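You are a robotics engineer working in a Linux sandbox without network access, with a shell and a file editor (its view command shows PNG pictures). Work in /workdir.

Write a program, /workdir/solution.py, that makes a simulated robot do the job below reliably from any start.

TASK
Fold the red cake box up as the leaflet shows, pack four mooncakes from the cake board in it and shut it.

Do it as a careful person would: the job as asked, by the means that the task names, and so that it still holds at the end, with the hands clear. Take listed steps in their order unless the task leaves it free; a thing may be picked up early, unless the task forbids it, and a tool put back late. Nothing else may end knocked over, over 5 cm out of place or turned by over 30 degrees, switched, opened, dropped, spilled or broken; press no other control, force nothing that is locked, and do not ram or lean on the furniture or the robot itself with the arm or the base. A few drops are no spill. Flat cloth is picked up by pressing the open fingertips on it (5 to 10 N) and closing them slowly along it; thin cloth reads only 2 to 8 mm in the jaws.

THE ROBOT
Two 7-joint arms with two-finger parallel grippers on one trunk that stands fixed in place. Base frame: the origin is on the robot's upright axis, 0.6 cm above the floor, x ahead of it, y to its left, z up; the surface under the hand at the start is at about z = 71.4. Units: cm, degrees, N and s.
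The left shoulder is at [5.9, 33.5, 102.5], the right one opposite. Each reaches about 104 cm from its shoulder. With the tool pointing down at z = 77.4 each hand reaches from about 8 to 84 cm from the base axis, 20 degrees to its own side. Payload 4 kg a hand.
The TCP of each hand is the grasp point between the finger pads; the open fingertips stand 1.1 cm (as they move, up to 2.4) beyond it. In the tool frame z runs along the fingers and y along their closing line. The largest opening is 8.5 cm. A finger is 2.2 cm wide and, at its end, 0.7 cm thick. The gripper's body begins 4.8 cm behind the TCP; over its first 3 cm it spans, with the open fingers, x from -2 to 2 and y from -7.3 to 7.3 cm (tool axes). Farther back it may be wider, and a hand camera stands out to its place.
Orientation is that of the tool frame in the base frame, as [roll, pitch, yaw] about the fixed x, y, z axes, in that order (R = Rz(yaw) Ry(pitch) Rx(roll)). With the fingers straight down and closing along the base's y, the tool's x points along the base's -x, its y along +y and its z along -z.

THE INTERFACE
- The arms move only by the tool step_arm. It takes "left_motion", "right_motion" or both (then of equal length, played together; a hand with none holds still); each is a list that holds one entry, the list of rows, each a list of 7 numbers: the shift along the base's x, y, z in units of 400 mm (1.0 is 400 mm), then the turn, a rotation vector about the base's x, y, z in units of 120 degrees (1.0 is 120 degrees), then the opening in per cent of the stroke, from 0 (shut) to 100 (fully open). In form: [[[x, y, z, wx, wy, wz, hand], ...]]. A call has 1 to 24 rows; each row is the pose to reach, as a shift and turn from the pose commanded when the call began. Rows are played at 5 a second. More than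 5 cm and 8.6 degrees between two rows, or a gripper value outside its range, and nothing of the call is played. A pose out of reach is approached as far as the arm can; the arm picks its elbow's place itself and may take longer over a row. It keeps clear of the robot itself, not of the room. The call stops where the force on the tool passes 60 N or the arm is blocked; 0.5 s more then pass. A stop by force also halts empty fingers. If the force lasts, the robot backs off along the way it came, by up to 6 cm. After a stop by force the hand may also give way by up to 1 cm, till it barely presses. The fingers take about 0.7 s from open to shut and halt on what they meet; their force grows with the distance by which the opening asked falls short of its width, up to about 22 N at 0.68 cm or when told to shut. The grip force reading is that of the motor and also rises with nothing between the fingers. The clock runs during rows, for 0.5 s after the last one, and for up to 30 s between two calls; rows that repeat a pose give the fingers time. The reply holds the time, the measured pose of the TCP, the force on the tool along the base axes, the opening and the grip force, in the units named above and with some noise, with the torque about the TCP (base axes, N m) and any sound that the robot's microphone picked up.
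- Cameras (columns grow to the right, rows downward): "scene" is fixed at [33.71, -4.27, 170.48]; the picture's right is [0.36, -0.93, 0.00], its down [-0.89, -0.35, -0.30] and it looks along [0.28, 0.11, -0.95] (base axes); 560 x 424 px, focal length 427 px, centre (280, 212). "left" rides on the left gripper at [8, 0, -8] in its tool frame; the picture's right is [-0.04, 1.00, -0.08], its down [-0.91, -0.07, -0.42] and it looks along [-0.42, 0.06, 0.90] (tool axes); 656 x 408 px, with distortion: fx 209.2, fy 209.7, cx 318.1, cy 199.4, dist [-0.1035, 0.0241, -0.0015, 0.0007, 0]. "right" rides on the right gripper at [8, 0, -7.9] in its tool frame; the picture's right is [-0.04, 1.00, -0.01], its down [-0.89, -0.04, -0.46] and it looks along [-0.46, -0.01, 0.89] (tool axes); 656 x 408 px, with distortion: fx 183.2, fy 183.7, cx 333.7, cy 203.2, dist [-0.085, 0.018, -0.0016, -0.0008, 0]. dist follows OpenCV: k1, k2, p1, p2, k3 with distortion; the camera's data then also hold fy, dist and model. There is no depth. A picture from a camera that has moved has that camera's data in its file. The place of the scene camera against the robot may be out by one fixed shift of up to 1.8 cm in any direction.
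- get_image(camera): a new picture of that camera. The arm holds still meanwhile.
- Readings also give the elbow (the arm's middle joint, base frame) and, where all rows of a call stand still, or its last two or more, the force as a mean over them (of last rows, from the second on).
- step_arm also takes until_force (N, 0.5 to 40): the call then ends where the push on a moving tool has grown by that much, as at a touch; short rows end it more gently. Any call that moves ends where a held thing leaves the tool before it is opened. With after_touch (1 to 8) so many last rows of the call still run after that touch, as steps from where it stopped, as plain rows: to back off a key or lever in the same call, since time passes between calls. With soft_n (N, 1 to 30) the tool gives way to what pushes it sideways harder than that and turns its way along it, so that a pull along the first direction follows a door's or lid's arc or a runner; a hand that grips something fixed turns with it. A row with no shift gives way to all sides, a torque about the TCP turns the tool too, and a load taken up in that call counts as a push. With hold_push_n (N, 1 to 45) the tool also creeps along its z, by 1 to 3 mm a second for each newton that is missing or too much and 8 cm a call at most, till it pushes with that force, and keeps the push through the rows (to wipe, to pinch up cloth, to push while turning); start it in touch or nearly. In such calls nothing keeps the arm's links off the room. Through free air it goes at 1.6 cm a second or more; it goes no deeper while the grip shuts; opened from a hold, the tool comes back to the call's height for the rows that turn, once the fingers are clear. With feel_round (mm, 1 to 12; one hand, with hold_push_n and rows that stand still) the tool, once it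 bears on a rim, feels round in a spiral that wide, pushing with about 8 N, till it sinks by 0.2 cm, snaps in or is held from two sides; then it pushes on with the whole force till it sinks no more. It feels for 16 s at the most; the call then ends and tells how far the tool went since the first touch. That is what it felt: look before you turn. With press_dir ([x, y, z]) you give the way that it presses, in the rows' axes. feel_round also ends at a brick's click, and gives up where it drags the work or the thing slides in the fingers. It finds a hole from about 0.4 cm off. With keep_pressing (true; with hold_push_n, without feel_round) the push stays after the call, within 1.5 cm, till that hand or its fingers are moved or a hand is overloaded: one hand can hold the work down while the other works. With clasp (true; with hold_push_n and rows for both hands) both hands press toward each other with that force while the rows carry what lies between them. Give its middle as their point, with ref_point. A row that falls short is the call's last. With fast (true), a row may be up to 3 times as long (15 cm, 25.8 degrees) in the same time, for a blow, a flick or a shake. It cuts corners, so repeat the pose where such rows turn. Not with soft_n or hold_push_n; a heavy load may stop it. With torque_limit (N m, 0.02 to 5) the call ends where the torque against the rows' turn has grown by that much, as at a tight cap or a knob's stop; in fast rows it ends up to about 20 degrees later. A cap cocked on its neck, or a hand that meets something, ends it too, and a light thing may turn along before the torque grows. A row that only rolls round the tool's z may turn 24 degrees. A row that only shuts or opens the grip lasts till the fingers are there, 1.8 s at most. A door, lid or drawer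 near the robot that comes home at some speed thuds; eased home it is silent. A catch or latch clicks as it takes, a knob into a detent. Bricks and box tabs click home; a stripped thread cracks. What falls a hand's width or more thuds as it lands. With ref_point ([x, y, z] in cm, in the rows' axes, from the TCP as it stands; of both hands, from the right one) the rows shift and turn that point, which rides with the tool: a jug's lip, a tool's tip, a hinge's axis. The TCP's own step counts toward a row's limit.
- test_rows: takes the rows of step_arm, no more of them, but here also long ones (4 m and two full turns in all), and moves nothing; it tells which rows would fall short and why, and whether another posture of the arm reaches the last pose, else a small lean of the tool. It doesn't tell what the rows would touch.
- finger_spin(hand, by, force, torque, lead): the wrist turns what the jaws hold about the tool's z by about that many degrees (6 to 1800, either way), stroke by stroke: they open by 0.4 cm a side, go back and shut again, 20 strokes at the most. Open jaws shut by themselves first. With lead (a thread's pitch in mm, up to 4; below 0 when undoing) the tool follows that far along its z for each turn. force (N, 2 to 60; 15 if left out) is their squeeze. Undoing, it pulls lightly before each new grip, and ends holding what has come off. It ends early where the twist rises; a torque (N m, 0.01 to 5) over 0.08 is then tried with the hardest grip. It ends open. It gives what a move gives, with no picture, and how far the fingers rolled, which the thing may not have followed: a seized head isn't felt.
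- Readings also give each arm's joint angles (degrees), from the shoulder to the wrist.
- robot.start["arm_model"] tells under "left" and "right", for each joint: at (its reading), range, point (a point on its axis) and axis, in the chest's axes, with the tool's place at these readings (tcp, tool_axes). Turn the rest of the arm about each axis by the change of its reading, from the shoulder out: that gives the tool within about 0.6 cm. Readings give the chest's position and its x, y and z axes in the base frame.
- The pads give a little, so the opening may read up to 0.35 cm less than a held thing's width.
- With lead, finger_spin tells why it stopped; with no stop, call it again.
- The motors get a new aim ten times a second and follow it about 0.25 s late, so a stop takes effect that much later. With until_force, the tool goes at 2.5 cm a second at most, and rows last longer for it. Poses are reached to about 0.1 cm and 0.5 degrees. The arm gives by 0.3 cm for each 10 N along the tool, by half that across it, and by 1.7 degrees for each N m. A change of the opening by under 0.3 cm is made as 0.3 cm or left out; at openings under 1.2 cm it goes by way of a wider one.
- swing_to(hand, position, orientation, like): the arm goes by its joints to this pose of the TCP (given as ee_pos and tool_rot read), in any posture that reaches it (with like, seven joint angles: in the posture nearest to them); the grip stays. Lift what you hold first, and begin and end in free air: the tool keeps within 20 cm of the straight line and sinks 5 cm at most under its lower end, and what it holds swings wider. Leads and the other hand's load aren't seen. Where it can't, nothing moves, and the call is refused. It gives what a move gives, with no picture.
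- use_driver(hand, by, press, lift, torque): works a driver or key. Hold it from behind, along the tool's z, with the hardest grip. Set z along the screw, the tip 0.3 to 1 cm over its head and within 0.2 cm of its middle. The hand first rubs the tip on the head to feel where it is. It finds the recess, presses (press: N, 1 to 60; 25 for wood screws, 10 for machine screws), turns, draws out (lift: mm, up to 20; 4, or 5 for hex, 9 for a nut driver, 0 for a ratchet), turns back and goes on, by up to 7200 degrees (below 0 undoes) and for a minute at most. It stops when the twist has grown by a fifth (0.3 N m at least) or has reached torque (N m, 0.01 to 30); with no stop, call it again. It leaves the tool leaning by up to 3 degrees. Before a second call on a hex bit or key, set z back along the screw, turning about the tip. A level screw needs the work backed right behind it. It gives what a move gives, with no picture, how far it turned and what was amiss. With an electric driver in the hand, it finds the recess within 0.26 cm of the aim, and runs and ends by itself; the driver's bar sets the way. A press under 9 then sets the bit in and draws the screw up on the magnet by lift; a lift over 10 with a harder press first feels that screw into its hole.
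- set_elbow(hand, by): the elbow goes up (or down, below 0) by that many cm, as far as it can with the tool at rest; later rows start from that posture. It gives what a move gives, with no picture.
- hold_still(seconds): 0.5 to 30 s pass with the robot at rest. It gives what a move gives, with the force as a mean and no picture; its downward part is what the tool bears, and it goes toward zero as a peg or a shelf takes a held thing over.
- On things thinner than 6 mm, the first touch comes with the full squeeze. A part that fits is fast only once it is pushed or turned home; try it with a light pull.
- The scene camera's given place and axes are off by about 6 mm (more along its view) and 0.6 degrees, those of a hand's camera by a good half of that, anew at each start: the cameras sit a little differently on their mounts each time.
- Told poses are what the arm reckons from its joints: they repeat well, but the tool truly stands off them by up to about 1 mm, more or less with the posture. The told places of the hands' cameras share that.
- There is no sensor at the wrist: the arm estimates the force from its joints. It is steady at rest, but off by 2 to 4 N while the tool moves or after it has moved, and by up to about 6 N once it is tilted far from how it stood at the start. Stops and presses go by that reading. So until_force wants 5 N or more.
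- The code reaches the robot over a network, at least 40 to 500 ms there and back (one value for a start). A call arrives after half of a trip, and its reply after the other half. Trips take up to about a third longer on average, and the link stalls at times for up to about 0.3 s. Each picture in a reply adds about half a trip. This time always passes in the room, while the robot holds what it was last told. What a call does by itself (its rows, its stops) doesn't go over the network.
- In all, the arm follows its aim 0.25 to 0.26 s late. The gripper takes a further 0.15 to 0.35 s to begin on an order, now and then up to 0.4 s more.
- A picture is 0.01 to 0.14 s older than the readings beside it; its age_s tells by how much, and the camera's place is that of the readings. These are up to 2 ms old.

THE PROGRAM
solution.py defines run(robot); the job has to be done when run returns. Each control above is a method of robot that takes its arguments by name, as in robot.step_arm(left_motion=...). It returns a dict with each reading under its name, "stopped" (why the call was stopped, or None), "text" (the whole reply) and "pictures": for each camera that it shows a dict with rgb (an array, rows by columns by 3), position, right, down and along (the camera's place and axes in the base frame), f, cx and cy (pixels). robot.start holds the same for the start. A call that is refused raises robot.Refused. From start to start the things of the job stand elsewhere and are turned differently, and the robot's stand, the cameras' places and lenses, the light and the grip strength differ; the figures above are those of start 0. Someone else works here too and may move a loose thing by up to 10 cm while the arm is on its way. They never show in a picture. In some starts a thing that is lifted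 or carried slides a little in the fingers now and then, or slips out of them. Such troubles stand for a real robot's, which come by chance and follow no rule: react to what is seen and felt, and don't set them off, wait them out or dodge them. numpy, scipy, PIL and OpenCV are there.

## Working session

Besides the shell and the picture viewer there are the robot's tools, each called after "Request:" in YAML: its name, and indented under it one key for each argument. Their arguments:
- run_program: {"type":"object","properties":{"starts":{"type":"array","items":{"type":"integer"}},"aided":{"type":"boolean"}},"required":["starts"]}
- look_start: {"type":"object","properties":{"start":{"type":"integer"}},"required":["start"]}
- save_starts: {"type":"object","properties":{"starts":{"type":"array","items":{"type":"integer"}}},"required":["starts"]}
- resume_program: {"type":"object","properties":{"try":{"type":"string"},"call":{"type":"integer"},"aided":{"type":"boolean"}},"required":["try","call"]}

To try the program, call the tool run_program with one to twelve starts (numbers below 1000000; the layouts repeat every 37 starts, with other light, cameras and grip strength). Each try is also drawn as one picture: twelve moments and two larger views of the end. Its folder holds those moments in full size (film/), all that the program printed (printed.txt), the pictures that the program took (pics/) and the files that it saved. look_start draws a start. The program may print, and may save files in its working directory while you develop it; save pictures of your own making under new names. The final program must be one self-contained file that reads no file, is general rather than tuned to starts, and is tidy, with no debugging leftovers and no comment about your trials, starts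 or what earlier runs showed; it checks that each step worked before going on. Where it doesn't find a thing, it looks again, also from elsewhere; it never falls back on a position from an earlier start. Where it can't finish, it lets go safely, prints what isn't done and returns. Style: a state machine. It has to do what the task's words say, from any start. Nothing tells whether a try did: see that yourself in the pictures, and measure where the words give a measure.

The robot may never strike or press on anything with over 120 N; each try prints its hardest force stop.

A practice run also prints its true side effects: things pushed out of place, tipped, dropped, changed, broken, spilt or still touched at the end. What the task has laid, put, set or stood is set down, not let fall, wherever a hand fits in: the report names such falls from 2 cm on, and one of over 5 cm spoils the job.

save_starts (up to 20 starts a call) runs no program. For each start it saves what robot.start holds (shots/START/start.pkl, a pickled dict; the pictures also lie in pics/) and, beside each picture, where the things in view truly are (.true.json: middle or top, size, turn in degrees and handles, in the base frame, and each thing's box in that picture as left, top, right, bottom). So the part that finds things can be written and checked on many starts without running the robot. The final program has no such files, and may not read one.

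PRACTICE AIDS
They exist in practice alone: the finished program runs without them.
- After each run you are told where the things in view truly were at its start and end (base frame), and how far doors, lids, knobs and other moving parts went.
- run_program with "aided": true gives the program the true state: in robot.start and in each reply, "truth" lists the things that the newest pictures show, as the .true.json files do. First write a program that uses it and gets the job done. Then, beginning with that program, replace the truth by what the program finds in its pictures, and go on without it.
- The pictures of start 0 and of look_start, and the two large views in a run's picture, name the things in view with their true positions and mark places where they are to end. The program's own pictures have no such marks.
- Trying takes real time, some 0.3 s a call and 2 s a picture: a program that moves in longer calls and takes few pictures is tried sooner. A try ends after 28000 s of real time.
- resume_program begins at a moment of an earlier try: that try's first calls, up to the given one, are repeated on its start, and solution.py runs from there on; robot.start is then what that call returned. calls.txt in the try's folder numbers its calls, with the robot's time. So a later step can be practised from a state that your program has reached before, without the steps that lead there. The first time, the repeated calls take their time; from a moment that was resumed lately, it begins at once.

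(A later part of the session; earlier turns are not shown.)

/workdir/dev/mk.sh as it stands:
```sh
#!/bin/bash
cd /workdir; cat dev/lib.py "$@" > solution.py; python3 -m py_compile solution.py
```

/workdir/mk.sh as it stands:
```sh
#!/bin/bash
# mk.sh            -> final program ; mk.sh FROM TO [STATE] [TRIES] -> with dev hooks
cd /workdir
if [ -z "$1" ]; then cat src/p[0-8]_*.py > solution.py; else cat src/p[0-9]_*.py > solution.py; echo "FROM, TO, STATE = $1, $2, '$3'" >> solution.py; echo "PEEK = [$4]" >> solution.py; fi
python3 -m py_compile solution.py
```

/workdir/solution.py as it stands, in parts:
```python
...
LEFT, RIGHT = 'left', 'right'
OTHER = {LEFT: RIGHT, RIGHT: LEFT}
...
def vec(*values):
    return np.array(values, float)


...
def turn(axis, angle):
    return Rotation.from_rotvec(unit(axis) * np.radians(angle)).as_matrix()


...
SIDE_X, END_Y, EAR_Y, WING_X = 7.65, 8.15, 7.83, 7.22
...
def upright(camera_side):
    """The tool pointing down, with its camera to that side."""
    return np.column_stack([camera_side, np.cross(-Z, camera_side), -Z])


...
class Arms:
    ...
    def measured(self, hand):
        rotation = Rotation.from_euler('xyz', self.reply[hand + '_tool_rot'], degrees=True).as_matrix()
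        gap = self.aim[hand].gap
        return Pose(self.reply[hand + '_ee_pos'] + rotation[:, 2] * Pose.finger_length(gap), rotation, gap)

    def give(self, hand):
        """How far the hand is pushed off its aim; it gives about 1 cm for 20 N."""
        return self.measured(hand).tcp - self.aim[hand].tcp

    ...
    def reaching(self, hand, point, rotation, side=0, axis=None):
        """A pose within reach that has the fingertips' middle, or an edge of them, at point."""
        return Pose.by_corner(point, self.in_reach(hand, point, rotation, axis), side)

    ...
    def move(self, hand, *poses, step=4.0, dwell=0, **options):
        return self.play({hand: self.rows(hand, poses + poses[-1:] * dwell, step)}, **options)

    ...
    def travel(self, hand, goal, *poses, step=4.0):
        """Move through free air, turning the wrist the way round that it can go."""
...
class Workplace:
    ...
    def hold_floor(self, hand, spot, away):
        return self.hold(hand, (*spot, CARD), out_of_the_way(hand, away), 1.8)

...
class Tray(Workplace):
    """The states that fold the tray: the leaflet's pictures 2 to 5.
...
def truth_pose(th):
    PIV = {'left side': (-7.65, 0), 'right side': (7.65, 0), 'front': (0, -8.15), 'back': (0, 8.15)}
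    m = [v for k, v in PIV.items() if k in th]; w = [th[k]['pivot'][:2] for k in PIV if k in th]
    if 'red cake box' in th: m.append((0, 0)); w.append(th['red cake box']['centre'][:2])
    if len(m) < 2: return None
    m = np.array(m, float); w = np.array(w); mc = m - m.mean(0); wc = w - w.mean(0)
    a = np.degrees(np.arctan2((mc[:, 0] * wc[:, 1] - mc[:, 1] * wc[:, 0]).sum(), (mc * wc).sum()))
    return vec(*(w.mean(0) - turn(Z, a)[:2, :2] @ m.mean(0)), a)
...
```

View /workdir/runs/085_start147/film.png

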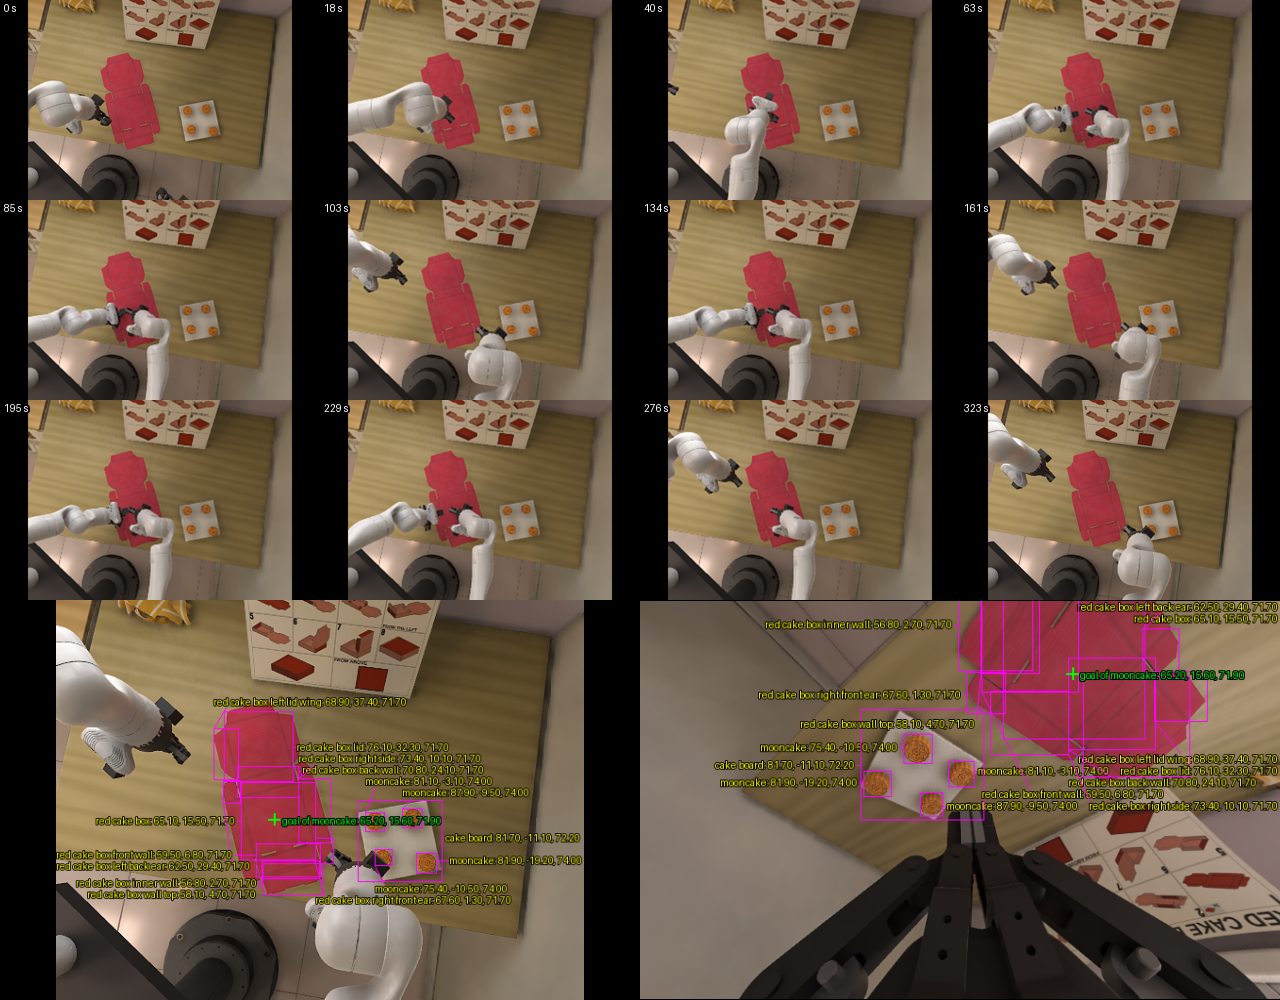

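Request:
run_program:
  starts: [147,142,141]
  aided: true

```text
start 147: the program ran to its end; ended at 324 s after 167 calls; force stops 0; side effects: none; picture: runs/086_start147/film.png
truly, at the start (base frame, cm): red cake box middle [62.0, 17.1, 71.7], turned -33.0 degrees; mooncake middle [87.9, -9.5, 74.0], turned 94.0 degrees; red cake box inside top [62.1, 17.3, 71.9], turned -33.0 degrees; mooncake middle [75.4, -10.5, 74.0], turned 77.0 degrees; mooncake middle [81.1, -3.1, 74.0], turned 70.0 degrees; mooncake middle [81.9, -19.2, 74.0], turned 166.0 degrees; red cake box left side middle [53.8, 22.5, 71.7], turned to 0.0 degrees (shut 90.0, open 0.0); red cake box left back ear middle [59.4, 31.1, 71.7], turned to 0.0 degrees (shut 90.0, open 0.0); red cake box back wall middle [67.6, 25.8, 71.7], turned to -0.0 degrees (shut 90.0, open 0.0); red cake box left front ear middle [48.0, 13.7, 71.7], turned to -0.0 degrees (shut 90.0, open 0.0); red cake box front wall middle [56.3, 8.5, 71.7], turned to -0.0 degrees (shut 90.0, open 0.0); red cake box wall top middle [54.9, 6.4, 71.7], turned to -0.0 degrees (shut 90.0, open 0.0); red cake box left lid wing middle [65.8, 39.0, 71.7], turned to 0.0 degrees (shut 90.0, open 0.0); red cake box right side middle [70.2, 11.7, 71.7], turned to 0.0 degrees (shut 90.0, open 0.0); red cake box inner wall middle [53.6, 4.4, 71.7], turned to 0.0 degrees (shut 90.0, open 0.0); red cake box lid middle [73.0, 33.9, 71.7], turned to 0.0 degrees (shut 90.0, open 0.0)
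truly, at the end (base frame, cm): red cake box middle [65.3, 15.2, 71.7], turned -33.0 degrees; mooncake middle [87.9, -9.5, 74.0], turned 94.0 degrees; red cake box inside top [65.4, 15.3, 71.9], turned -33.0 degrees; mooncake middle [75.4, -10.5, 74.0], turned 77.0 degrees; mooncake middle [81.1, -3.1, 74.0], turned 70.0 degrees; mooncake middle [81.9, -19.2, 74.0], turned 166.0 degrees; red cake box left lid wing middle [68.9, 37.1, 71.7], turned to 0.0 degrees (shut 90.0, open 0.0); red cake box right front ear middle [67.9, 1.0, 71.7], turned to 0.1 degrees (shut 90.0, open 0.0); red cake box left back ear middle [62.7, 29.1, 71.7], turned to 0.1 degrees (shut 90.0, open 0.0); red cake box lid middle [76.2, 32.1, 71.7], turned to 0.0 degrees (shut 90.0, open 0.0); cake board middle [81.7, -11.1, 72.2], turned -38.0 degrees; red cake box back wall middle [70.9, 23.9, 71.7], turned to -0.0 degrees (shut 90.0, open 0.0); red cake box inner wall middle [57.1, 2.3, 71.7], turned to -0.0 degrees (shut 90.0, open 0.0); red cake box wall top middle [58.4, 4.4, 71.7], turned to -0.0 degrees (shut 90.0, open 0.0); red cake box front wall middle [59.8, 6.5, 71.7], turned to 0.1 degrees (shut 90.0, open 0.0); red cake box right side middle [73.6, 9.9, 71.7], turned to 0.0 degrees (shut 90.0, open 0.0)
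truly, parts that move: red cake box left side turns from 90 (shut) to 0 (open) degrees: 0 at the start, 0 to 0.2 on the way, 0.1 at the end; red cake box left back ear turns from 90 (shut) to 0 (open) degrees: 0 at the start, 0 to 0.1 on the way, 0.1 at the end; red cake box back wall turns from 90 (shut) to 0 (open) degrees: -0 at the start, -0 to -0 on the way, -0 at the end; red cake box left front ear turns from 90 (shut) to 0 (open) degrees: -0 at the start, -0 to 0.1 on the way, 0.1 at the end; red cake box front wall turns from 90 (shut) to 0 (open) degrees: -0 at the start, -0 to 0.1 on the way, 0.1 at the end; red cake box wall top turns from 90 (shut) to 0 (open) degrees: -0 at the start, -0 to -0 on the way, -0 at the end; red cake box left lid wing turns from 90 (shut) to 0 (open) degrees: 0 at the start, 0 to 0 on the way, 0 at the end; red cake box right side turns from 90 (shut) to 0 (open) degrees: 0 at the start, 0 to 0 on the way, 0 at the end

start 142: the program ran to its end; ended at 338 s after 167 calls; force stops 0; side effects: none; picture: runs/086_start142/film.png
truly, at the start (base frame, cm): red cake box middle [64.0, 21.0, 72.0], turned 36.0 degrees; mooncake middle [87.4, -12.2, 74.5], turned 177.0 degrees; red cake box inside top [63.9, 21.2, 72.1], turned 36.0 degrees; mooncake middle [79.4, -4.5, 74.5], turned -68.0 degrees; mooncake middle [85.9, -6.2, 74.5], turned -21.0 degrees; mooncake middle [77.9, -15.9, 74.5], turned 171.0 degrees; red cake box back wall middle [57.9, 29.4, 72.0], turned to -0.0 degrees (shut 90.0, open 0.0); red cake box left back ear middle [50.1, 23.6, 72.0], turned to 0.0 degrees (shut 90.0, open 0.0); red cake box lid middle [52.2, 37.3, 72.0], turned to 0.0 degrees (shut 90.0, open 0.0);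 red cake box left lid wing middle [44.9, 32.4, 72.0], turned to 0.0 degrees (shut 90.0, open 0.0); red cake box right back ear middle [65.9, 35.1, 72.0], turned to 0.0 degrees (shut 90.0, open 0.0); red cake box left side middle [56.1, 15.3, 72.0], turned to 0.0 degrees (shut 90.0, open 0.0); red cake box right lid wing middle [59.2, 42.8, 72.0], turned to 0.0 degrees (shut 90.0, open 0.0); red cake box right side middle [72.0, 26.8, 72.0], turned to 0.0 degrees (shut 90.0, open 0.0); red cake box lid flap middle [46.7, 44.9, 72.0], turned to 0.0 degrees (shut 90.0, open 0.0); red cake box front wall middle [70.1, 12.7, 72.0], turned to -0.0 degrees (shut 90.0, open 0.0)
truly, at the end (base frame, cm): red cake box middle [61.7, 19.4, 72.0], turned 40.0 degrees; mooncake middle [87.4, -12.2, 74.5], turned 177.0 degrees; red cake box inside top [61.6, 19.5, 72.1], turned 40.0 degrees; mooncake middle [79.4, -4.5, 74.5], turned -68.0 degrees; mooncake middle [85.9, -6.2, 74.5], turned -21.0 degrees; mooncake middle [77.9, -15.9, 74.5], turned 171.0 degrees; red cake box right lid wing middle [55.5, 40.7, 72.0], turned to 0.0 degrees (shut 90.0, open 0.0); red cake box right back ear middle [62.7, 33.5, 72.1], turned to 0.9 degrees (shut 90.0, open 0.0); red cake box left front ear middle [60.9, 5.0, 72.0], turned to 0.0 degrees (shut 90.0, open 0.0); red cake box inner wall middle [71.5, 7.6, 72.0], turned to -0.0 degrees (shut 90.0, open 0.0); red cake box wall top middle [69.9, 9.5, 72.0], turned to -0.0 degrees (shut 90.0, open 0.0); red cake box front wall middle [68.3, 11.4, 72.0], turned to 0.1 degrees (shut 90.0, open 0.0); red cake box lid middle [48.9, 34.9, 72.0], turned to 0.0 degrees (shut 90.0, open 0.0); red cake box back wall middle [55.1, 27.3, 72.0],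 turned to -0.0 degrees (shut 90.0, open 0.0); red cake box right side middle [69.3, 25.6, 72.0], turned to 1.3 degrees (shut 90.0, open 0.0); cake board middle [83.5, -8.7, 72.4], turned 10.0 degrees
truly, parts that move: red cake box back wall turns from 90 (shut) to 0 (open) degrees: -0 at the start, -0 to -0 on the way, -0 at the end; red cake box left back ear turns from 90 (shut) to 0 (open) degrees: 0 at the start, 0 to 0.1 on the way, 0.1 at the end; red cake box lid turns from 90 (shut) to 0 (open) degrees: 0 at the start, 0 to 0 on the way, 0 at the end; red cake box left lid wing turns from 90 (shut) to 0 (open) degrees: 0 at the start, 0 to 0 on the way, 0 at the end; red cake box right back ear turns from 90 (shut) to 0 (open) degrees: 0 at the start, 0 to 1 on the way, 0.9 at the end; red cake box left side turns from 90 (shut) to 0 (open) degrees: 0 at the start, 0 to 0 on the way, 0 at the end; red cake box right lid wing turns from 90 (shut) to 0 (open) degrees: 0 at the start, 0 to 0 on the way, 0 at the end; red cake box right side turns from 90 (shut) to 0 (open) degrees: 0 at the start, 0 to 3 on the way, 1.3 at the end

start 141: the program ran to its end; ended at 319 s after 140 calls; force stops 0; side effects: none; picture: runs/086_start141/film.png
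truly, at the start (base frame, cm): red cake box middle [48.4, 5.1, 71.5], turned -22.0 degrees; mooncake middle [45.4, -27.1, 73.8], turned -10.0 degrees; red cake box inside top [48.4, 5.2, 71.6], turned -22.0 degrees; mooncake middle [47.9, -18.9, 73.8], turned 128.0 degrees; mooncake middle [52.0, -32.7, 73.8], turned 1.0 degrees; mooncake middle [58.1, -21.6, 73.8], turned -73.0 degrees; red cake box back wall middle [52.3, 14.6, 71.5], turned to -0.0 degrees (shut 90.0, open 0.0); red cake box right side middle [57.5, 1.4, 71.5], turned to 0.0 degrees (shut 90.0, open 0.0); red cake box right back ear middle [61.3, 10.9, 71.5], turned to 0.0 degrees (shut 90.0, open 0.0); red cake box left side middle [39.3, 8.8, 71.5], turned to 0.0 degrees (shut 90.0, open 0.0); red cake box left back ear middle [43.2, 18.3, 71.5], turned to 0.0 degrees (shut 90.0, open 0.0); red cake box front wall middle [44.5, -4.5, 71.5], turned to -0.0 degrees (shut 90.0, open 0.0); red cake box lid middle [55.9, 23.7, 71.5], turned to 0.0 degrees (shut 90.0, open 0.0); red cake box right front ear middle [53.5, -8.4, 71.5], turned to -0.0 degrees (shut 90.0, open 0.0); red cake box right lid wing middle [64.2, 20.7, 71.5], turned to 0.0 degrees (shut 90.0, open 0.0); red cake box wall top middle [43.6, -6.8, 71.5], turned to -0.0 degrees (shut 90.0, open 0.0)
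truly, at the end (base frame, cm): red cake box middle [49.8, 4.9, 71.5], turned -21.0 degrees; mooncake middle [45.4, -27.1, 73.8], turned -10.0 degrees; red cake box inside top [49.9, 5.1, 71.7], turned -21.0 degrees; mooncake middle [47.9, -18.9, 73.8], turned 128.0 degrees; mooncake middle [52.0, -32.7, 73.8], turned 1.0 degrees; mooncake middle [58.1, -21.6, 73.8], turned -73.0 degrees; red cake box left back ear middle [45.7, 17.4, 73.6], turned to -11.9 degrees (shut 90.0, open 0.0); red cake box left lid wing middle [48.9, 27.1, 71.5], turned to 0.0 degrees (shut 90.0, open 0.0); red cake box right front ear middle [55.1, -8.5, 71.5], turned to 0.0 degrees (shut 90.0, open 0.0); red cake box lid middle [57.1, 23.7, 71.5], turned to 0.0 degrees (shut 90.0, open 0.0); cake board middle [51.8, -26.4, 71.9], turned -117.0 degrees; red cake box back wall middle [53.5, 14.5, 71.5], turned to -0.0 degrees (shut 90.0, open 0.0); red cake box inner wall middle [44.3, -9.3, 71.5], turned to -0.0 degrees (shut 90.0, open 0.0); red cake box wall top middle [45.2, -7.1, 71.5], turned to -0.0 degrees (shut 90.0, open 0.0); red cake box lid flap middle [60.5, 32.4, 71.5], turned to 0.0 degrees (shut 90.0, open 0.0); red cake box front wall middle [46.1, -4.7, 71.5], turned to 0.1 degrees (shut 90.0, open 0.0)
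truly, parts that move: red cake box back wall turns from 90 (shut) to 0 (open) degrees: -0 at the start, -0 to 0.1 on the way, -0 at the end; red cake box right side turns from 90 (shut) to 0 (open) degrees: 0 at the start, 0 to 0 on the way, 0 at the end; red cake box right back ear turns from 90 (shut) to 0 (open) degrees: 0 at the start, 0 to 0.1 on the way, 0 at the end; red cake box left side turns from 90 (shut) to 0 (open) degrees: 0 at the start, 0 to 146.8 on the way, 84.4 at the end; red cake box left back ear turns from 90 (shut) to 0 (open) degrees: 0 at the start, -28.4 to 0.1 on the way, -11.9 at the end; red cake box front wall turns from 90 (shut) to 0 (open) degrees: -0 at the start, -0 to 0.1 on the way, 0.1 at the end; red cake box lid turns from 90 (shut) to 0 (open) degrees: 0 at the start, 0 to 0 on the way, 0 at the end; red cake box right front ear turns from 90 (shut) to 0 (open) degrees: -0 at the start, -0 to -0 on the way, 0 at the end
```

```bash
cd /workdir && for s in 147 142 141; do echo "#### $s"; sed -n '/=== 3/,$p' runs/086_start$s/printed.txt | cut -c1-125 | sed -n 5,17p; done; echo; awk '/=== 3/{n++} n==4' runs/086_start141/printed.txt | cut -c1-125 | sed -n 5,16p
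```

```text
#### 147
      .[30] r [-0.  0.  1.] give [-0.01  0.03 -0.01] gap 0.0 76.0 # q [ 21  79 -41  36  17  63 161] el [ 45 -19 111]
      .[31] r [0.1 0.3 0.3] give [0.07 0.31 1.79] gap 0.0 75.6 # q [ 21  80 -41  36  17  62 162] el [ 45 -19 110]
 [32] look l [ 62.2  17.1 -33.3] err [ 0.11 -0.18] 0.1 ag [0.96]  
      .[33] l [-13.9  -0.    1. ] give [ 0.01 -0.04 -0.  ] gap 0.0 68.0 # q [ 10  44  -1 105   1  31  22] el [ 35  29 133]
      .[34] l [-13.9  -0.   -0. ] give [ 0.02 -0.02  0.24] gap 0.0 68.8 # q [ 10  45  -1 105   1  30  22] el [ 35  28 132]
      .[35] l [-13.1   0.   -0. ] give [0.02 0.   0.09] gap 0.0 68.2 # q [ 10  46  -1 104   1  31  22] el [ 36  28 132]
      .[36] l [-12.3   0.1   0. ] give [-0.85  0.11  0.11] gap 0.0 85.8 # q [ 11  47   0 101   1  34  21] el [ 36  28 131]
      .[36] r [0.5 0.1 0.3] give [1.11 0.37 1.8 ] gap 0.0 75.7 # q [ 21  79 -41  37  18  60 161] el [ 45 -19 111]
      .[37] l [-9.7 -0.   2.8] give [ 0.12 -0.03 -0.02] gap 0.0 67.8 # q [12 45 -1 97  1 38 20] el [ 35  28 132]
      .[38] l [-14.1  -0.    3.1] give [ 0.01 -0.03 -0.08] gap 0.0 68.3 # q [  9  41  -1 105   1  34  22] el [ 33  29 134]
      .[38] r [0.  0.2 0.3] give [0.17 0.45 1.8 ] gap 0.0 75.6 # q [ 21  80 -41  36  17  61 162] el [ 45 -19 111]
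      .[39] l [-14.3  -0.    0.2] give [-0.04 -0.02 -0.09] gap 0.0 68.1 # q [  9  44  -1 106   1  29  22] el [ 35  29 132]
      .[41] l [-5.3 -0.   1. ] give [-0.02 -0.05 -0.06] gap 0.0 68.0 # q [  1  45 -11 110  -2   6  27] el [ 36  33 132]
#### 142
      .[30] r [0. 0. 1.] give [0.02 0.01 0.01] gap 0.0 54.4 # q [ 32  69 -22  53  21  37  96] el [ 40 -13 118]
      .[31] r [0.4 0.  0.4] give [0.37 0.04 1.84] gap 0.0 54.6 # q [ 32  70 -22  54  21  35  96] el [ 40 -13 117]
 [32] look l [64.4 21.3 36.2] err [ 0.07 -0.04] 0.2 ag [0.96]  
      .[33] l [13.9 -0.   1. ] give [-0.01 -0.01  0.04] gap 0.0 55.7 # q [ -5  74 -29  36  29  74 131] el [ 46  37 115]
      .[34] l [13.9  0.  -0. ] give [-0.02  0.04  0.24] gap 0.0 55.5 # q [ -5  74 -29  37  29  73 131] el [ 46  37 114]
      .[35] l [13.1 -0.  -0. ] give [0.01 0.01 0.1 ] gap 0.0 55.4 # q [ -5  74 -29  40  29  72 130] el [ 46  37 115]
      .[36] l [12.8  0.3  0.3] give [1.35 0.32 0.42] gap 0.0 60.5 # q [ -5  71 -28  45  30  68 127] el [ 46  37 116]
      .[36] r [0.3 0.1 0.3] give [0.15 0.14 1.82] gap 0.0 54.4 # q [ 32  70 -23  52  21  36  96] el [ 40 -13 117]
      .[37] l [10.3  0.   2.7] give [-0.04  0.03 -0.07] gap 0.0 55.9 # q [ -5  68 -29  48  28  70 127] el [ 45  37 118]
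      .[38] l [14.   0.1  3.2] give [-0.08  0.08 -0.04] gap 0.0 55.1 # q [ -4  73 -29  35  28  76 132] el [ 46  37 115]
      .[38] r [0.5 0.1 0.3] give [0.85 0.15 1.82] gap 0.0 55.0 # q [ 32  70 -22  53  21  34  96] el [ 40 -13 117]
      .[39] l [14.3  0.   0.3] give [-0.    0.05 -0.03] gap 0.0 55.4 # q [ -4  75 -29  35  28  74 132] el [ 46  37 114]
      .[41] l [5.2 0.  1. ] give [-0.07  0.04 -0.05] gap 0.0 55.5 # q [ -6  78 -34  31  20  88 135] el [ 47  38 112]
#### 141
      .[30] r [0.  0.  0.9] give [ 0.02  0.05 -0.05] gap 0.0 47.6 # q [ 22  61 -13  71 -14  58  28] el [ 40 -20 123]
      .[31] r [0.1 0.1 0.3] give [0.06 0.09 1.8 ] gap 0.0 48.3 # q [ 22  62 -13  70 -15  58  28] el [ 41 -20 122]
 [32] look l [ 48.5   5.  -21.7] err [ 0.1 -0.1] 0.4 ag [0.98]  
      .[34] l [-13.9  -0.    1. ] give [-0.   -0.04 -0.02] gap 0.0 47.5 # q [ 38  39   2 121  -4  20 -12] el [ 27  17 135]
      .[35] l [-13.9   0.   -0. ] give [0.02 0.02 0.24] gap 0.0 47.3 # q [ 38  40   1 121  -4  18 -12] el [ 28  17 134]
      .[36] l [-13.1   0.    0. ] give [-0.02  0.02  0.11] gap 0.0 47.5 # q [ 38  41   1 120  -4  19 -12] el [ 28  16 134]
      .[37] l [-12.7   0.1   0. ] give [-1.27  0.05  0.14] gap 0.0 49.6 # q [ 37  42   1 117  -3  23 -12] el [ 29  16 134]
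      .[37] r [0.3 0.2 0.3] give [0.73 0.25 1.8 ] gap 0.0 47.9 # q [ 22  62 -13  71 -14  57  28] el [ 41 -20 122]
      .[38] l [-10.3   0.    2.8] give [ 0.02  0.04 -0.02] gap 0.0 47.5 # q [ 37  38   2 114  -3  27 -12] el [ 27  18 135]
      .[39] l [-14.1  -0.    3.2] give [ 0.03 -0.01 -0.06] gap 0.0 47.3 # q [ 39  36   2 121  -3  23 -13] el [ 25  18 137]
      .[39] r [0.6 0.4 0.3] give [0.58 0.4  1.84] gap 0.0 48.1 # q [ 22  62 -13  70 -14  57  28] el [ 41 -20 122]
      .[40] l [-14.3   0.    0.3] give [ 0.03  0.02 -0.02] gap 0.0 47.1 # q [ 38  40   1 122  -3  18 -13] el [ 27  17 135]
      .[42] l [-5.3  0.1  1. ] give [ 0.06  0.07 -0.01] gap 0.0 47.3 # q [ 45  41   9 126  -2  -6 -16] el [ 26  14 134]

      .[120] r [-0. -0.  1.] give [-0.03 -0.05 -0.02] gap 0.0 48.3 # q [ 21  62 -13  68 -14  60  28] el [ 41 -20 122]
      .[121] r [0.  0.1 0.3] give [0.05 0.04 1.81] gap 0.0 48.3 # q [ 21  63 -13  68 -14  60  29] el [ 41 -20 122]
 [122] look l [ 49.6   4.9 -21.1] err [ 0.07 -0.09] 0.1 ag [0.97]  
      .[124] l [-13.9   0.    1. ] give [-0.01  0.03  0.01] gap 0.0 47.9 # q [ 38  40   2 119  -3  22 -13] el [ 27  17 135]
      .[125] l [-13.9   0.1  -0. ] give [0.03 0.05 0.25] gap 0.0 47.6 # q [ 38  41   2 119  -3  20 -13] el [ 28  16 134]
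      .[126] l [-13.1   0.1  -0. ] give [-0.03  0.05  0.08] gap 0.0 48.2 # q [ 38  41   2 118  -3  21 -13] el [ 28  16 134]
      .[127] l [-12.6   0.1   0. ] give [-1.17  0.08  0.13] gap 0.0 49.6 # q [ 37  42   1 115  -3  24 -13] el [ 29  16 134]
      .[127] r [0.2 0.2 0.3] give [0.74 0.23 1.81] gap 0.0 47.4 # q [ 22  63 -13  68 -14  59  29] el [ 41 -20 122]
      .[128] l [-10.5   0.1   2.6] give [-0.27  0.1  -0.17] gap 0.0 49.5 # q [ 37  40   2 112  -2  29 -12] el [ 28  17 135]
      .[129] l [-14.1   0.    3.3] give [0.01 0.01 0.03] gap 0.0 47.4 # q [ 38  36   2 119  -2  25 -14] el [ 26  18 136]
      .[129] r [0.5 0.2 0.3] give [0.54 0.31 1.8 ] gap 0.0 48.0 # q [ 21  63 -13  67 -14  59  29] el [ 41 -20 122]
      .[130] l [-14.3   0.1   0.3] give [-0.04  0.07  0.01] gap 0.0 47.2 # q [ 38  40   2 120  -3  20 -14] el [ 28  17 135]
```

```bash
cd /workdir && ls; ls runs | head -40 | tr '\n' ' '; ls runs/003_*; ls v | head -30 | tr '\n' ' '; ls /tmp/*.py | tr '\n' ' '
```

```text
__pycache__
dev
mk.sh
pics
runs
shots
solution.py
src
start0
t_in.py
tools
v
003_start0 004_start33 005_start33 006_start33 007_start33 008_start33 009_start7 010_start33 011_start33 012_start33 013_start33 014_start33 015_start33 016_start33 017_start33 018_start33 019_start33 020_start33 021_start33 022_start33 023_start33 024_start33 025_start25 025_start3 025_start35 025_start6 026_start35 027_start35 028_start33 029_start33 030_start33 031_start33 032_start33 033_start33 034_start33 035_start33 036_start33 037_start33 038_start33 039_start33 calls.txt
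film
film.png
pics
printed.txt
solution.py
a.png b.png blanks.pkl final_085.py /tmp/a.py /tmp/c.py /tmp/ck.py /tmp/dry.py /tmp/ds.py /tmp/e.py /tmp/e1.py /tmp/e2.py /tmp/e3.py /tmp/e4.py /tmp/e5.py /tmp/e6.py /tmp/ears.py /tmp/errs.py /tmp/errs2.py /tmp/exp.py /tmp/exp2.py /tmp/exp3.py /tmp/exp4.py /tmp/exp5.py /tmp/exp6.py /tmp/exp7.py /tmp/exp8.py /tmp/f2.py /tmp/f3.py /tmp/f4.py /tmp/feat.py /tmp/low.py /tmp/r1.py /tmp/s.py /tmp/sc.py /tmp/sc2.py /tmp/sc3.py /tmp/sc4.py /tmp/sc5.py /tmp/t.py /tmp/ty.py /tmp/ty2.py 
```

```bash
cd /workdir && ls dev; for r in 003_start0 004_start33 005_start33 006_start33 007_start33; do echo "#### $r"; sed -n '/^def run/,$p' runs/$r/solution.py | cut -c1-170 | head -32; done | head -150
```

```text
cakeviews.pkl
cands.pkl
cands2.pkl
e1.py
e10.py
e11.py
e12.py
e13.py
e14.py
e15.py
e16.py
e2.py
e3.py
e4.py
e40.py
e5.py
e6.py
e7.py
e8.py
e9.py
lib.py
mk.sh
mks.sh
s1.py
s2.py
s2_old.py
s3.py
#### 003_start0
def run(robot):
    b = Bot(robot)
    print(os.getcwd(), type(robot.start['truth']), [k['name'] for k in robot.start['truth']] if isinstance(robot.start['truth'], list) else robot.start['truth'].keys())
    c, RB = b.box()
    t0=time.time()
    b.go('left', (A(66, 12, 100), tool([0.6,-0.0,-1], x=[-1,0,0])))
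    print(time.time()-t0, b.last.keys(), b.last['text'])
    b.pic('left'); print(time.time()-t0)
    Rd = tool(-Z, x=-X)
    for yy in (-10, 5, 22):
        b.go('left', (c + RB @ A(0, yy, 0) + A(4,0,9), Rd))
        b.state(cam='left')
    b.go('left', (A(50, 6, 92), tool(-Z, x=-X), 0))
    b.go('right', (A(50, -10, 92), tool([0,1,-0.4], x=[-1,0,0]), 100))
    b.show('right')
    b.pic('right')
    b.go('left', (A(50, 6, 92), tool(-Z, x=[-0.01,-1,0]), 0))
    b.show('left')
    b.pic('right')
    b.go('left', (None, None, 100))
    b.pic('right')
#### 004_start33
def run(robot):
    b = Bot(robot)
    c, RB = b.box()
    zt = b.th['red cake box']['foot_top_z'][0]
    print(b.th['red cake box'])
    o = A(c[0], c[1], zt)
    W = lambda x, y, z: o + RB @ A(x, y, z)
    ex, ey = RB[:, 0], RB[:, 1]
    Rd = tool(-Z, x=-ey)
    # opening calibration
    for g in (80, 60, 40, 20, 10, 0):
        b.go('left', (None, None, g), (None, None, g)); b.show('left', g)
    # touch the table
    b.go('left', (W(-15, 0, 2.42 + 1.0), Rd, 0)); b.show('left')
    for z in (0.4, 0.2, 0.1, 0.0, -0.1, -0.2, -0.3, -0.4):
        b.go('left', (W(-15, 0, 2.42 + z),), (None,), (None,)); b.show('left', z)
    b.go('left', (W(-15, 0, 2.42 + 1.0),), (W(-3, 0, 2.42 + 1.0),))
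    for z in (0.5, 0.4, 0.3, 0.2, 0.1, 0.0, -0.1):
        b.go('left', (W(-3, 0, 2.42 + z),), (None,), (None,)); b.show('left', z)
    b.go('left', (W(-3, 0, 2.42 + 1.5),))
    b.go('left', (W(-3, 0, 2.42 - 1),), step=0.2, until_force=5); b.show('left', 'uf'); print(b.last['text'])
    b.go('left', (W(-3, 0, 2.42 + 1.5),))
    b.state(cam='left')
#### 005_start33
def run(robot):
    b = Bot(robot)
    c, RB = b.box()
    zt = 71.48
    o = A(c[0], c[1], zt)
    W = lambda x, y, z: o + RB @ A(x, y, z)
    ex, ey = RB[:, 0], RB[:, 1]
    Rd = tool(-Z, x=-ey)
    b.go('left', (W(-14, 0, 12), Rd, 0))
    Rr = tool(-Z, x=ex)
    b.go('right', (W(6, 0, 15), Rr, 70), (W(6, 0, 3),)); b.show('right')
    b.go('right', (W(6, 0, ext(5.95) + 0.3 - 0.7),), step=0.5); b.show('right'); print(b.last['right_elbow'])
    def P(u, z): return W(-7.65 - u - 0.7, 0, z + 2.42)
    b.go('left', (P(5, 1),)); b.go('left', (P(5, 0.03),), step=0.5)
    for u in (4.5, 4.4, 4.3, 4.2):
        b.go('left', (P(u, 0.03),), (None,), (None,)); b.show('left', u)
    r = 4.2
    for a0, a1 in ((0, 10), (10, 20), (20, 35), (35, 50)):
        b.go('left', *[(P(r * np.cos(t), 0.03 + r * np.sin(t)),) for t in np.radians(np.linspace(a0, a1, 4)[1:])], (None,), (None,))
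        b.show('left', a1); b.state(cam='left')
    for u in (2, 1, 0.15, 2, 0.15, -1, 2):
        b.go('left', (P(u, 3.0),), (None,), (None,), step=0.7)
        b.show('left', u); b.state(cam='left')
    b.last = robot.hold_still(seconds=10); b.n += 1; b.state(cam='left')
    b.last = robot.hold_still(seconds=20); b.n += 1; b.state(cam='left')
#### 006_start33
def run(robot):
    try:
        main(robot)
    finally:
        print(' ' * 3000)
def main(robot):
    b = Bot(robot)
    c, RB = b.box()
    zt = 71.48
    o = A(c[0], c[1], zt)
    W = lambda x, y, z: o + RB @ A(x, y, z)
    ex, ey = RB[:, 0], RB[:, 1]
    Rd = tool(-Z, x=-ey)
    b.go('left', (W(-14, 0, 12), Rd, 0))
    b.go('right', (W(7, 0, 15), Rd, 0), (W(7, 0, 3.2),)); b.show('right', full=1)
    b.go('right', (W(7, 0, 2.42 + 0.3 - 0.7),), step=0.5); b.show('right', full=1)
    def P(u, z): return W(-7.65 - u - 0.7, 0, z + 2.42)
    b.go('left', (P(5, 1),)); b.go('left', (P(5, 0.03),), step=0.5)
    for u in (4.2, 4.1, 4.0, 3.9):
        b.go('left', (P(u, 0.03),), (None,), (None,)); b.show('left', u)
    b.state(cam='left')
    r = 3.9
    for a0, a1 in ((0, 10), (10, 20), (20, 35), (35, 50)):
        b.go('left', *[(P(r * np.cos(t), 0.03 + r * np.sin(t)),) for t in np.radians(np.linspace(a0, a1, 4)[1:])], (None,), (None,))
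        b.show('left', a1); b.state(cam='left')
    for u in (2, 1, 0.15, 2, 0.15, -1, 2):
        b.go('left', (P(u, 3.0),), (None,), (None,), step=0.7)
        b.show('left', u); b.state(cam='left')
    b.last = robot.hold_still(seconds=10); b.n += 1; b.state(cam='left')
    b.last = robot.hold_still(seconds=20); b.n += 1; b.state(cam='left')
#### 007_start33
def run(robot):
    try:
        main(robot)
    finally:
        print(' ' * 3000)
def main(robot):
    b = Bot(robot)
    c, RB = b.box()
    zt = 71.48
    o = A(c[0], c[1], zt)
    W = lambda x, y, z: o + RB @ A(x, y, z)
    ex, ey = RB[:, 0], RB[:, 1]
    Rd = tool(-Z, x=-ey)
    H, U = W(-7.65, 0, 0), -ex
    ax = np.cross(U, Z)
    def pose(back, al, g, press):
        Q = rot(ax, al); n = Q @ U; up = Q @ Z
        tip = H - back * U + Z * (0.3 - press + 0.45 * max(0, np.sin(np.radians(al))))
        return tip + n * g / 2 + up * ext(g), Q @ Rd, pct(g)
    r, back = 4.35, 3.0
    b.go('left', pose(back + .4, -2.3, 8.2, -3)); b.go('left', pose(back + .4, -2.3, 8.2, -0.05), step=0.5); b.show('left')
    b.go('left', pose(back + .1, -2.3, 7.6, -0.05), (None,), (None,)); b.show('left')
    b.go('left', pose(back + .1, -2.3, 7.6, 0.3), (None,), (None,)); b.show('left')
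    b.go('left', pose(back - .1, -2.3, 7.15, 0.3), (None,), (None,)); b.show('left', 'pinched')
    b.state(cam='left')
    for th in (10, 20, 30, 40, 50, 60, 70):
        t = np.radians(th); e = A(back + r * np.cos(t), r * np.sin(t) - 0.3)
        b.go('left', pose(back - .1, np.degrees(np.arctan2(e[1], e[0])), np.hypot(*e) - 0.25, 0.3), (None,), dstep=3); b.show('left', th); b.state(cam='left')
    b.go('left', pose(back - .1, 35, 7.5, -0.3), (None,), (None,)); b.state('released', cam='left')
    b.go('left', pose(1, 0, 7.5, -0.3), dstep=5); b.go('left', pose(0.3, 0, 3.5, -0.3), (None,), (None,)); b.go('left', pose(0.3, 0, 3.5, 0.2), (None,), (None,))
    for g in (2.5, 2.0, 1.5, 1.2):
        b.go('left', pose(0.3, 0, g, 0.2), (None,), (None,)); b.show('left', g); b.state(cam='left')
```

```bash
cd /workdir && head -16 runs/007_start33/printed.txt | cut -c1-170; cat > /tmp/pr.py <<'E'
import re,glob,numpy as np,sys
pat=re.compile(r'\.\[(\d+)\] ([lr]) \[(.*?)\] give \[(.*?)\] gap (\S+) (\S+) # q \[(.*?)\]')
for f in sorted(glob.glob('/workdir/runs/%s/printed.txt'%sys.argv[1])):
    out=[]
    for blk in open(f).read().split('=== ')[1:]:
        st=blk.split()[0]
        if st not in('3','5','11'): continue
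        R=[(int(m[1]),m[2],np.array(m[3].split(),float),np.array(m[4].split(),float)) for m in pat.finditer(blk)]
        for i in range(len(R)-2):
            if R[i][0]==R[i+1][0] and R[i][2][2]<0.6 and R[i+1][2][2]<0.6:
                k=1 if st=='11' else 0; s=np.sign(R[i][2][k])
                ok='Setback' not in blk
                out.append(f"{st}{'+' if ok else 'X'}w{R[i][3][k]*s:.1f},z{R[i][2][2]:.1f}".replace('z-0.0','z0.0').replace(',z0.0','')); break
    if out: print(f.split('/')[-2],' '.join(out))
E
python3 /tmp/pr.py '0[78]*' | cut -c1-150
```

```text
[2]  l err [ 0.02 -0.03  0.01] r 0.4 F [ 0.  -2.   3.7] gap 8.24 0.1
[3]  l err [-0. -0.  0.] r 0.3 F [-0.2 -2.1  0.8] gap 7.63 0.4
[4]  l err [-0.   -0.02  0.33] r 0.4 F [-2.  -1.2  6.7] gap 7.63 2.3
[5] pinched l err [0.02 0.03 0.34] r 0.1 F [-2.2  0.9  7.8] gap 7.2 2.4
[6]  BOX [48.4, 5.8, 71.7] -89.0 0 
  call 7 stopped: stopped in row 3 (left hand): the held thing left the tool; the commanded pose is now the measured one
[7] 10 l err [0. 0. 0.] r 0.0 F [-2.1  0.   1.7] gap 7.09 0.2
[8]  BOX [48.5, 5.7, 71.7] -89.0 0 LS=1
[9] 20 l err [ 0.05 -0.08  0.21] r 0.2 F [-1.7 -1.6  4.8] gap 7.09 1.2
[10]  BOX [48.5, 5.6, 71.7] -89.0 0 LS=1
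[11] 30 l err [ 0.07 -0.14  0.22] r 0.2 F [-1.  -1.8  3.6] gap 6.8 0.8
[12]  BOX [48.5, 5.8, 71.7] -89.0 0 LS=1
[13] 40 l err [ 0.07 -0.15  0.14] r 0.3 F [-2.3 -1.7  1.8] gap 6.52 0.6
[14]  BOX [48.4, 5.9, 71.7] -89.0 0 LS=1
[15] 50 l err [-0.03 -0.06  0.11] r 0.3 F [0.9 0.3 3.6] gap 6.23 0.1
[16]  BOX [48.4, 6.1, 71.7] -89.0 0 LS=1
071_start43 3Xw1.5 3+w1.4 5+w1.7 11+w1.6
071_start45 3+w1.5,z0.1 5+w1.3 11+w1.5
071_start5 3Xw0.9,z0.2 5+w1.2,z0.1 11+w1.6,z0.1
071_start50 3+w1.6 5+w1.6 11+w1.7
071_start51 3+w1.6,z0.3 5+w1.7 11+w1.7
071_start52 3+w1.2 5+w1.4 11+w1.5
071_start54 3+w1.5 5+w1.7 11+w1.1
071_start55 3+w1.7 5+w1.7 11+w1.3
071_start57 3+w1.8,z0.1 5+w1.7,z0.1 11+w1.6,z0.1
071_start58 3+w1.7 5+w1.7 11+w1.6
071_start59 3+w1.6 5+w1.6 11+w1.5
082_start100 3Xw1.3 5+w1.6 11+w1.5,z0.1
082_start101 3+w1.1 5+w1.7 11+w1.4
082_start104 3Xw1.6 3+w1.5 5+w1.6 11+w1.2
082_start107 5+w1.6,z0.3 11+w1.4,z0.3
082_start108 3+w1.6,z0.1 5+w1.6 11+w1.5,z0.1
082_start82 3+w1.5,z0.2 5+w1.3,z0.1 11+w1.4
082_start85 3+w1.6 5+w1.7,z0.1 11+w1.4,z0.1
082_start86 3+w1.1 5+w1.6 11+w1.4
082_start97 3+w1.2 5+w1.5 11+w1.6
082_start98 3+w1.0 5+w1.4 11+w1.4
083_start107 5+w1.5,z0.3 11+w1.4,z0.3
083_start117 3+w1.7 5+w1.6,z0.1 11+w1.5,z0.1
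083_start119 3+w1.6,z0.3 5+w1.3,z0.1 11+w1.6
083_start130 3+w1.0 5+w1.5 11+w1.6
083_start132 3+w1.8 5+w1.6 11+w1.6
083_start133 3+w1.2 5+w1.6 11+w1.4
083_start93 3+w1.6 5+w1.5,z0.1 11+w1.6,z0.1
083_start96 3+w1.4,z0.1 5+w1.6 11+w1.5
086_start141 3Xw1.3 3Xw1.3 3Xw1.3 3+w1.2
086_start142 3Xw1.4,z0.3 3Xw1.3,z0.3 3Xw1.4,z0.2 3Xw1.4,z0.3 3Xw1.4,z0.2
086_start147 3Xw0.8 3Xw1.0 3Xw0.8 3Xw0.9 3Xw1.0
```

```bash
cd /workdir && cat > /tmp/x1.py <<'E'
def peek(self, tag, hand=LEFT):
    r = self.robot; a = self.arms; b = self.box
    F = {h: np.round(vec(*a.reply[h + '_contact_force']) @ b.axes, 0) for h in OTHER}
    T = {h: np.round((a.measured(h).tip - b.origin) @ b.axes, 2) for h in OTHER}
    G = {h: np.round(a.give(h) @ b.axes, 2) for h in OTHER}
    tilt = np.degrees(Rotation.from_matrix(a.measured(hand).rotation @ a.aim[hand].rotation.T).as_rotvec() @ b.ey)
    r.get_image(camera=hand); tp = truth_pose(r.th)
    print('>>', tag, 'tip', T[hand][::2], 'give', G[hand][::2], 'F', F[hand][::2], 'tilt %.1f' % tilt, '| hold', T[OTHER[hand]][0], G[OTHER[hand]][::2], F[OTHER[hand]][::2],
          '| box', None if tp is None else np.round((tp - b.pose)[:2] @ b.ex[:2], 2), [v['now'] for k, v in r.th.items() if 'side' in k and 'now' in v])
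def fold_first_side(self):
    arms, hand, holder = self.arms, LEFT, RIGHT
    outward = self.outward(LEFT)
    box = self.hold_floor(RIGHT, (0, 0), turn(Z, -40) @ -outward)
    outward = self.outward(LEFT); hinge = box.origin + SIDE_X * outward; width = 4.35
    def at(u, z): return arms.reaching(hand, hinge + u * outward + z * Z, upright(-outward), 1)
    arms.travel(hand, at(width + 0.8, 9), at(width + 0.8, 1), step=3)
    arms.move(hand, at(width + 0.8, -0.1), step=0.5, dwell=3); peek(self, 'down')
    for d in (0, 0.5, 1, 1.5, 2, 2.5, 3):
        arms.move(hand, at(width - d, -0.1), step=0.5, dwell=3); peek(self, d)
    for z in (0, 0.1, 0.2, 0.3, 0.4, 0.6, 0.9, 1.3):
        arms.move(hand, at(width - d, z), step=0.5, dwell=2); peek(self, 'z%.1f' % z)
Tray.fold_first_side = fold_first_side
E
./mk.sh 3 3 086_start147:3:3; cat /tmp/x1.py >> solution.py; grep '=== 3' runs/086_start14*/printed.txt | awk -F: '!s[$1]++'
```

```text
runs/086_start141/printed.txt:=== 3 fold one side up (after call 26)
runs/086_start142/printed.txt:=== 3 fold one side up (after call 26)
runs/086_start147/printed.txt:=== 3 fold one side up (after call 26)
```

Request:
resume_program:
  try: "086_start147"
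  call: 26
  aided: true

```text
start 147: the program ran to its end; ended at 81 s after 39 calls; force stops 0; side effects: cake box is still touched; cake box left side is still touched; picture: runs/087_start147/film.png
truly, at the start (base frame, cm): red cake box middle [62.0, 17.1, 71.7], turned -33.0 degrees; mooncake middle [87.9, -9.5, 74.0], turned 94.0 degrees; red cake box inside top [62.1, 17.3, 71.9], turned -33.0 degrees; mooncake middle [75.4, -10.5, 74.0], turned 77.0 degrees; mooncake middle [81.1, -3.1, 74.0], turned 70.0 degrees; mooncake middle [81.9, -19.2, 74.0], turned 166.0 degrees; red cake box left side middle [53.8, 22.5, 71.7], turned to 0.0 degrees (shut 90.0, open 0.0); red cake box left back ear middle [59.4, 31.1, 71.7], turned to 0.0 degrees (shut 90.0, open 0.0); red cake box back wall middle [67.6, 25.8, 71.7], turned to -0.0 degrees (shut 90.0, open 0.0); red cake box left front ear middle [48.0, 13.7, 71.7], turned to -0.0 degrees (shut 90.0, open 0.0); red cake box front wall middle [56.3, 8.5, 71.7], turned to -0.0 degrees (shut 90.0, open 0.0); red cake box wall top middle [54.9, 6.4, 71.7], turned to -0.0 degrees (shut 90.0, open 0.0); red cake box left lid wing middle [65.8, 39.0, 71.7], turned to 0.0 degrees (shut 90.0, open 0.0); red cake box right side middle [70.2, 11.7, 71.7], turned to 0.0 degrees (shut 90.0, open 0.0); red cake box inner wall middle [53.6, 4.4, 71.7], turned to 0.0 degrees (shut 90.0, open 0.0); red cake box lid middle [73.0, 33.9, 71.7], turned to 0.0 degrees (shut 90.0, open 0.0)
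truly, at the end (base frame, cm): red cake box middle [63.9, 16.5, 71.7], turned -33.0 degrees; mooncake middle [87.9, -9.5, 74.0], turned 94.0 degrees; red cake box inside top [64.0, 16.6, 71.9], turned -33.0 degrees; mooncake middle [75.4, -10.5, 74.0], turned 77.0 degrees; mooncake middle [81.1, -3.1, 74.0], turned 70.0 degrees; mooncake middle [81.9, -19.2, 74.0], turned 166.0 degrees; red cake box left side middle [55.7, 21.9, 72.2], turned to 12.5 degrees (shut 90.0, open 0.0); red cake box front wall middle [58.2, 7.9, 71.7], turned to 0.0 degrees (shut 90.0, open 0.0); red cake box right side middle [72.1, 11.1, 71.7], turned to 0.0 degrees (shut 90.0, open 0.0); red cake box left back ear middle [61.4, 30.4, 72.2], turned to 0.1 degrees (shut 90.0, open 0.0); red cake box left front ear middle [49.9, 13.1, 72.2], turned to 0.0 degrees (shut 90.0, open 0.0); red cake box back wall middle [69.6, 25.1, 71.7], turned to 0.0 degrees (shut 90.0, open 0.0); red cake box wall top middle [56.8, 5.8, 71.7], turned to -0.0 degrees (shut 90.0, open 0.0); red cake box right front ear middle [66.3, 2.3, 71.7], turned to 0.0 degrees (shut 90.0, open 0.0); red cake box inner wall middle [55.5, 3.8, 71.7], turned to -0.0 degrees (shut 90.0, open 0.0); red cake box right back ear middle [77.7, 19.7, 71.7], turned to 0.0 degrees (shut 90.0, open 0.0)
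truly, parts that move: red cake box left side turns from 90 (shut) to 0 (open) degrees: 0 at the start, 0 to 12.5 on the way, 12.5 at the end; red cake box left back ear turns from 90 (shut) to 0 (open) degrees: 0 at the start, 0 to 0.1 on the way, 0.1 at the end; red cake box back wall turns from 90 (shut) to 0 (open) degrees: -0 at the start, -0 to -0 on the way, 0 at the end; red cake box left front ear turns from 90 (shut) to 0 (open) degrees: -0 at the start, -0 to -0 on the way, 0 at the end; red cake box front wall turns from 90 (shut) to 0 (open) degrees: -0 at the start, -0 to -0 on the way, 0 at the end; red cake box wall top turns from 90 (shut) to 0 (open) degrees: -0 at the start, -0 to -0 on the way, -0 at the end; red cake box left lid wing turns from 90 (shut) to 0 (open) degrees: 0 at the start, 0 to 0 on the way, 0 at the end; red cake box right side turns from 90 (shut) to 0 (open) degrees: 0 at the start, 0 to 0 on the way, 0 at the end
```

```bash
cd /workdir && grep -E '>>|Error' runs/087_start147/printed.txt | cut -c1-170
```

```text
>> down tip [-13.93   0.02] give [-0.03  0.12] F [-0.  0.] tilt -0.1 | hold -0.06 [0.09 1.79] [-2. 19.] | box 0.02 [0.0, 0.0]
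>> 0 tip [-13.16  -0.03] give [-0.07  0.07] F [-1.  1.] tilt -0.1 | hold -0.06 [0.08 1.79] [-2. 19.] | box 0.02 [0.0, 0.0]
>> 0.5 tip [-12.98  -0.02] give [-0.36  0.08] F [-5.  3.] tilt 0.3 | hold -0.0 [0.14 1.8 ] [-1. 18.] | box 0.06 [-0.0, 0.0]
>> 1 tip [-12.69  -0.01] give [-0.57  0.09] F [-9.  4.] tilt 0.5 | hold 0.28 [0.4 1.8] [ 1. 17.] | box 0.36 [-0.0, 0.0]
>> 1.5 tip [-12.32   0.  ] give [-0.69  0.1 ] F [-11.   5.] tilt 0.7 | hold 0.56 [0.69 1.8 ] [ 3. 16.] | box 0.72 [-0.0, 0.0]
>> 2 tip [-12.03   0.  ] give [-0.88  0.1 ] F [-14.   7.] tilt 1.0 | hold 0.8 [0.92 1.8 ] [ 5. 16.] | box 1.02 [-0.0, 0.0]
>> 2.5 tip [-11.63   0.  ] give [-0.98  0.1 ] F [-17.   7.] tilt 1.2 | hold 1.02 [1.13 1.82] [ 6. 17.] | box 1.41 [-0.0, 0.0]
>> 3 tip [-11.31   0.  ] give [-1.15  0.1 ] F [-19.   8.] tilt 1.4 | hold 1.2 [1.3 1.8] [ 7. 17.] | box 1.74 [0.0, 0.0]
>> z0.0 tip [-11.3   0. ] give [-1.13 -0.  ] F [-19.   6.] tilt 1.5 | hold 1.2 [1.3 1.8] [ 7. 17.] | box 1.78 [0.0, 0.0]
>> z0.1 tip [-11.29   0.  ] give [-1.13 -0.1 ] F [-16.   4.] tilt 1.4 | hold 1.2 [1.31 1.8 ] [ 7. 17.] | box 1.79 [0.0, 0.0]
>> z0.2 tip [-11.29   0.01] give [-1.13 -0.19] F [-16.   2.] tilt 1.4 | hold 1.2 [1.31 1.8 ] [ 7. 17.] | box 1.79 [0.1, 0.0]
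>> z0.3 tip [-11.28   0.01] give [-1.12 -0.29] F [-15.  -0.] tilt 1.5 | hold 1.21 [1.31 1.8 ] [ 7. 17.] | box 1.79 [0.1, 0.0]
>> z0.4 tip [-11.27   0.05] give [-1.1  -0.35] F [-15.  -1.] tilt 1.5 | hold 1.22 [1.32 1.8 ] [ 7. 17.] | box 1.8 [0.6, 0.0]
>> z0.6 tip [-11.25   0.27] give [-1.09 -0.33] F [-14.  -3.] tilt 1.5 | hold 1.22 [1.32 1.8 ] [ 7. 17.] | box 1.8 [3.5, 0.0]
>> z0.9 tip [-11.2    0.55] give [-1.04 -0.35] F [-14.  -3.] tilt 1.5 | hold 1.22 [1.32 1.8 ] [ 7. 17.] | box 1.8 [7.3, 0.0]
>> z1.3 tip [-11.14   0.92] give [-0.98 -0.38] F [-12.  -3.] tilt 1.5 | hold 1.23 [1.33 1.8 ] [ 7. 17.] | box 1.8 [12.5, 0.0]
```

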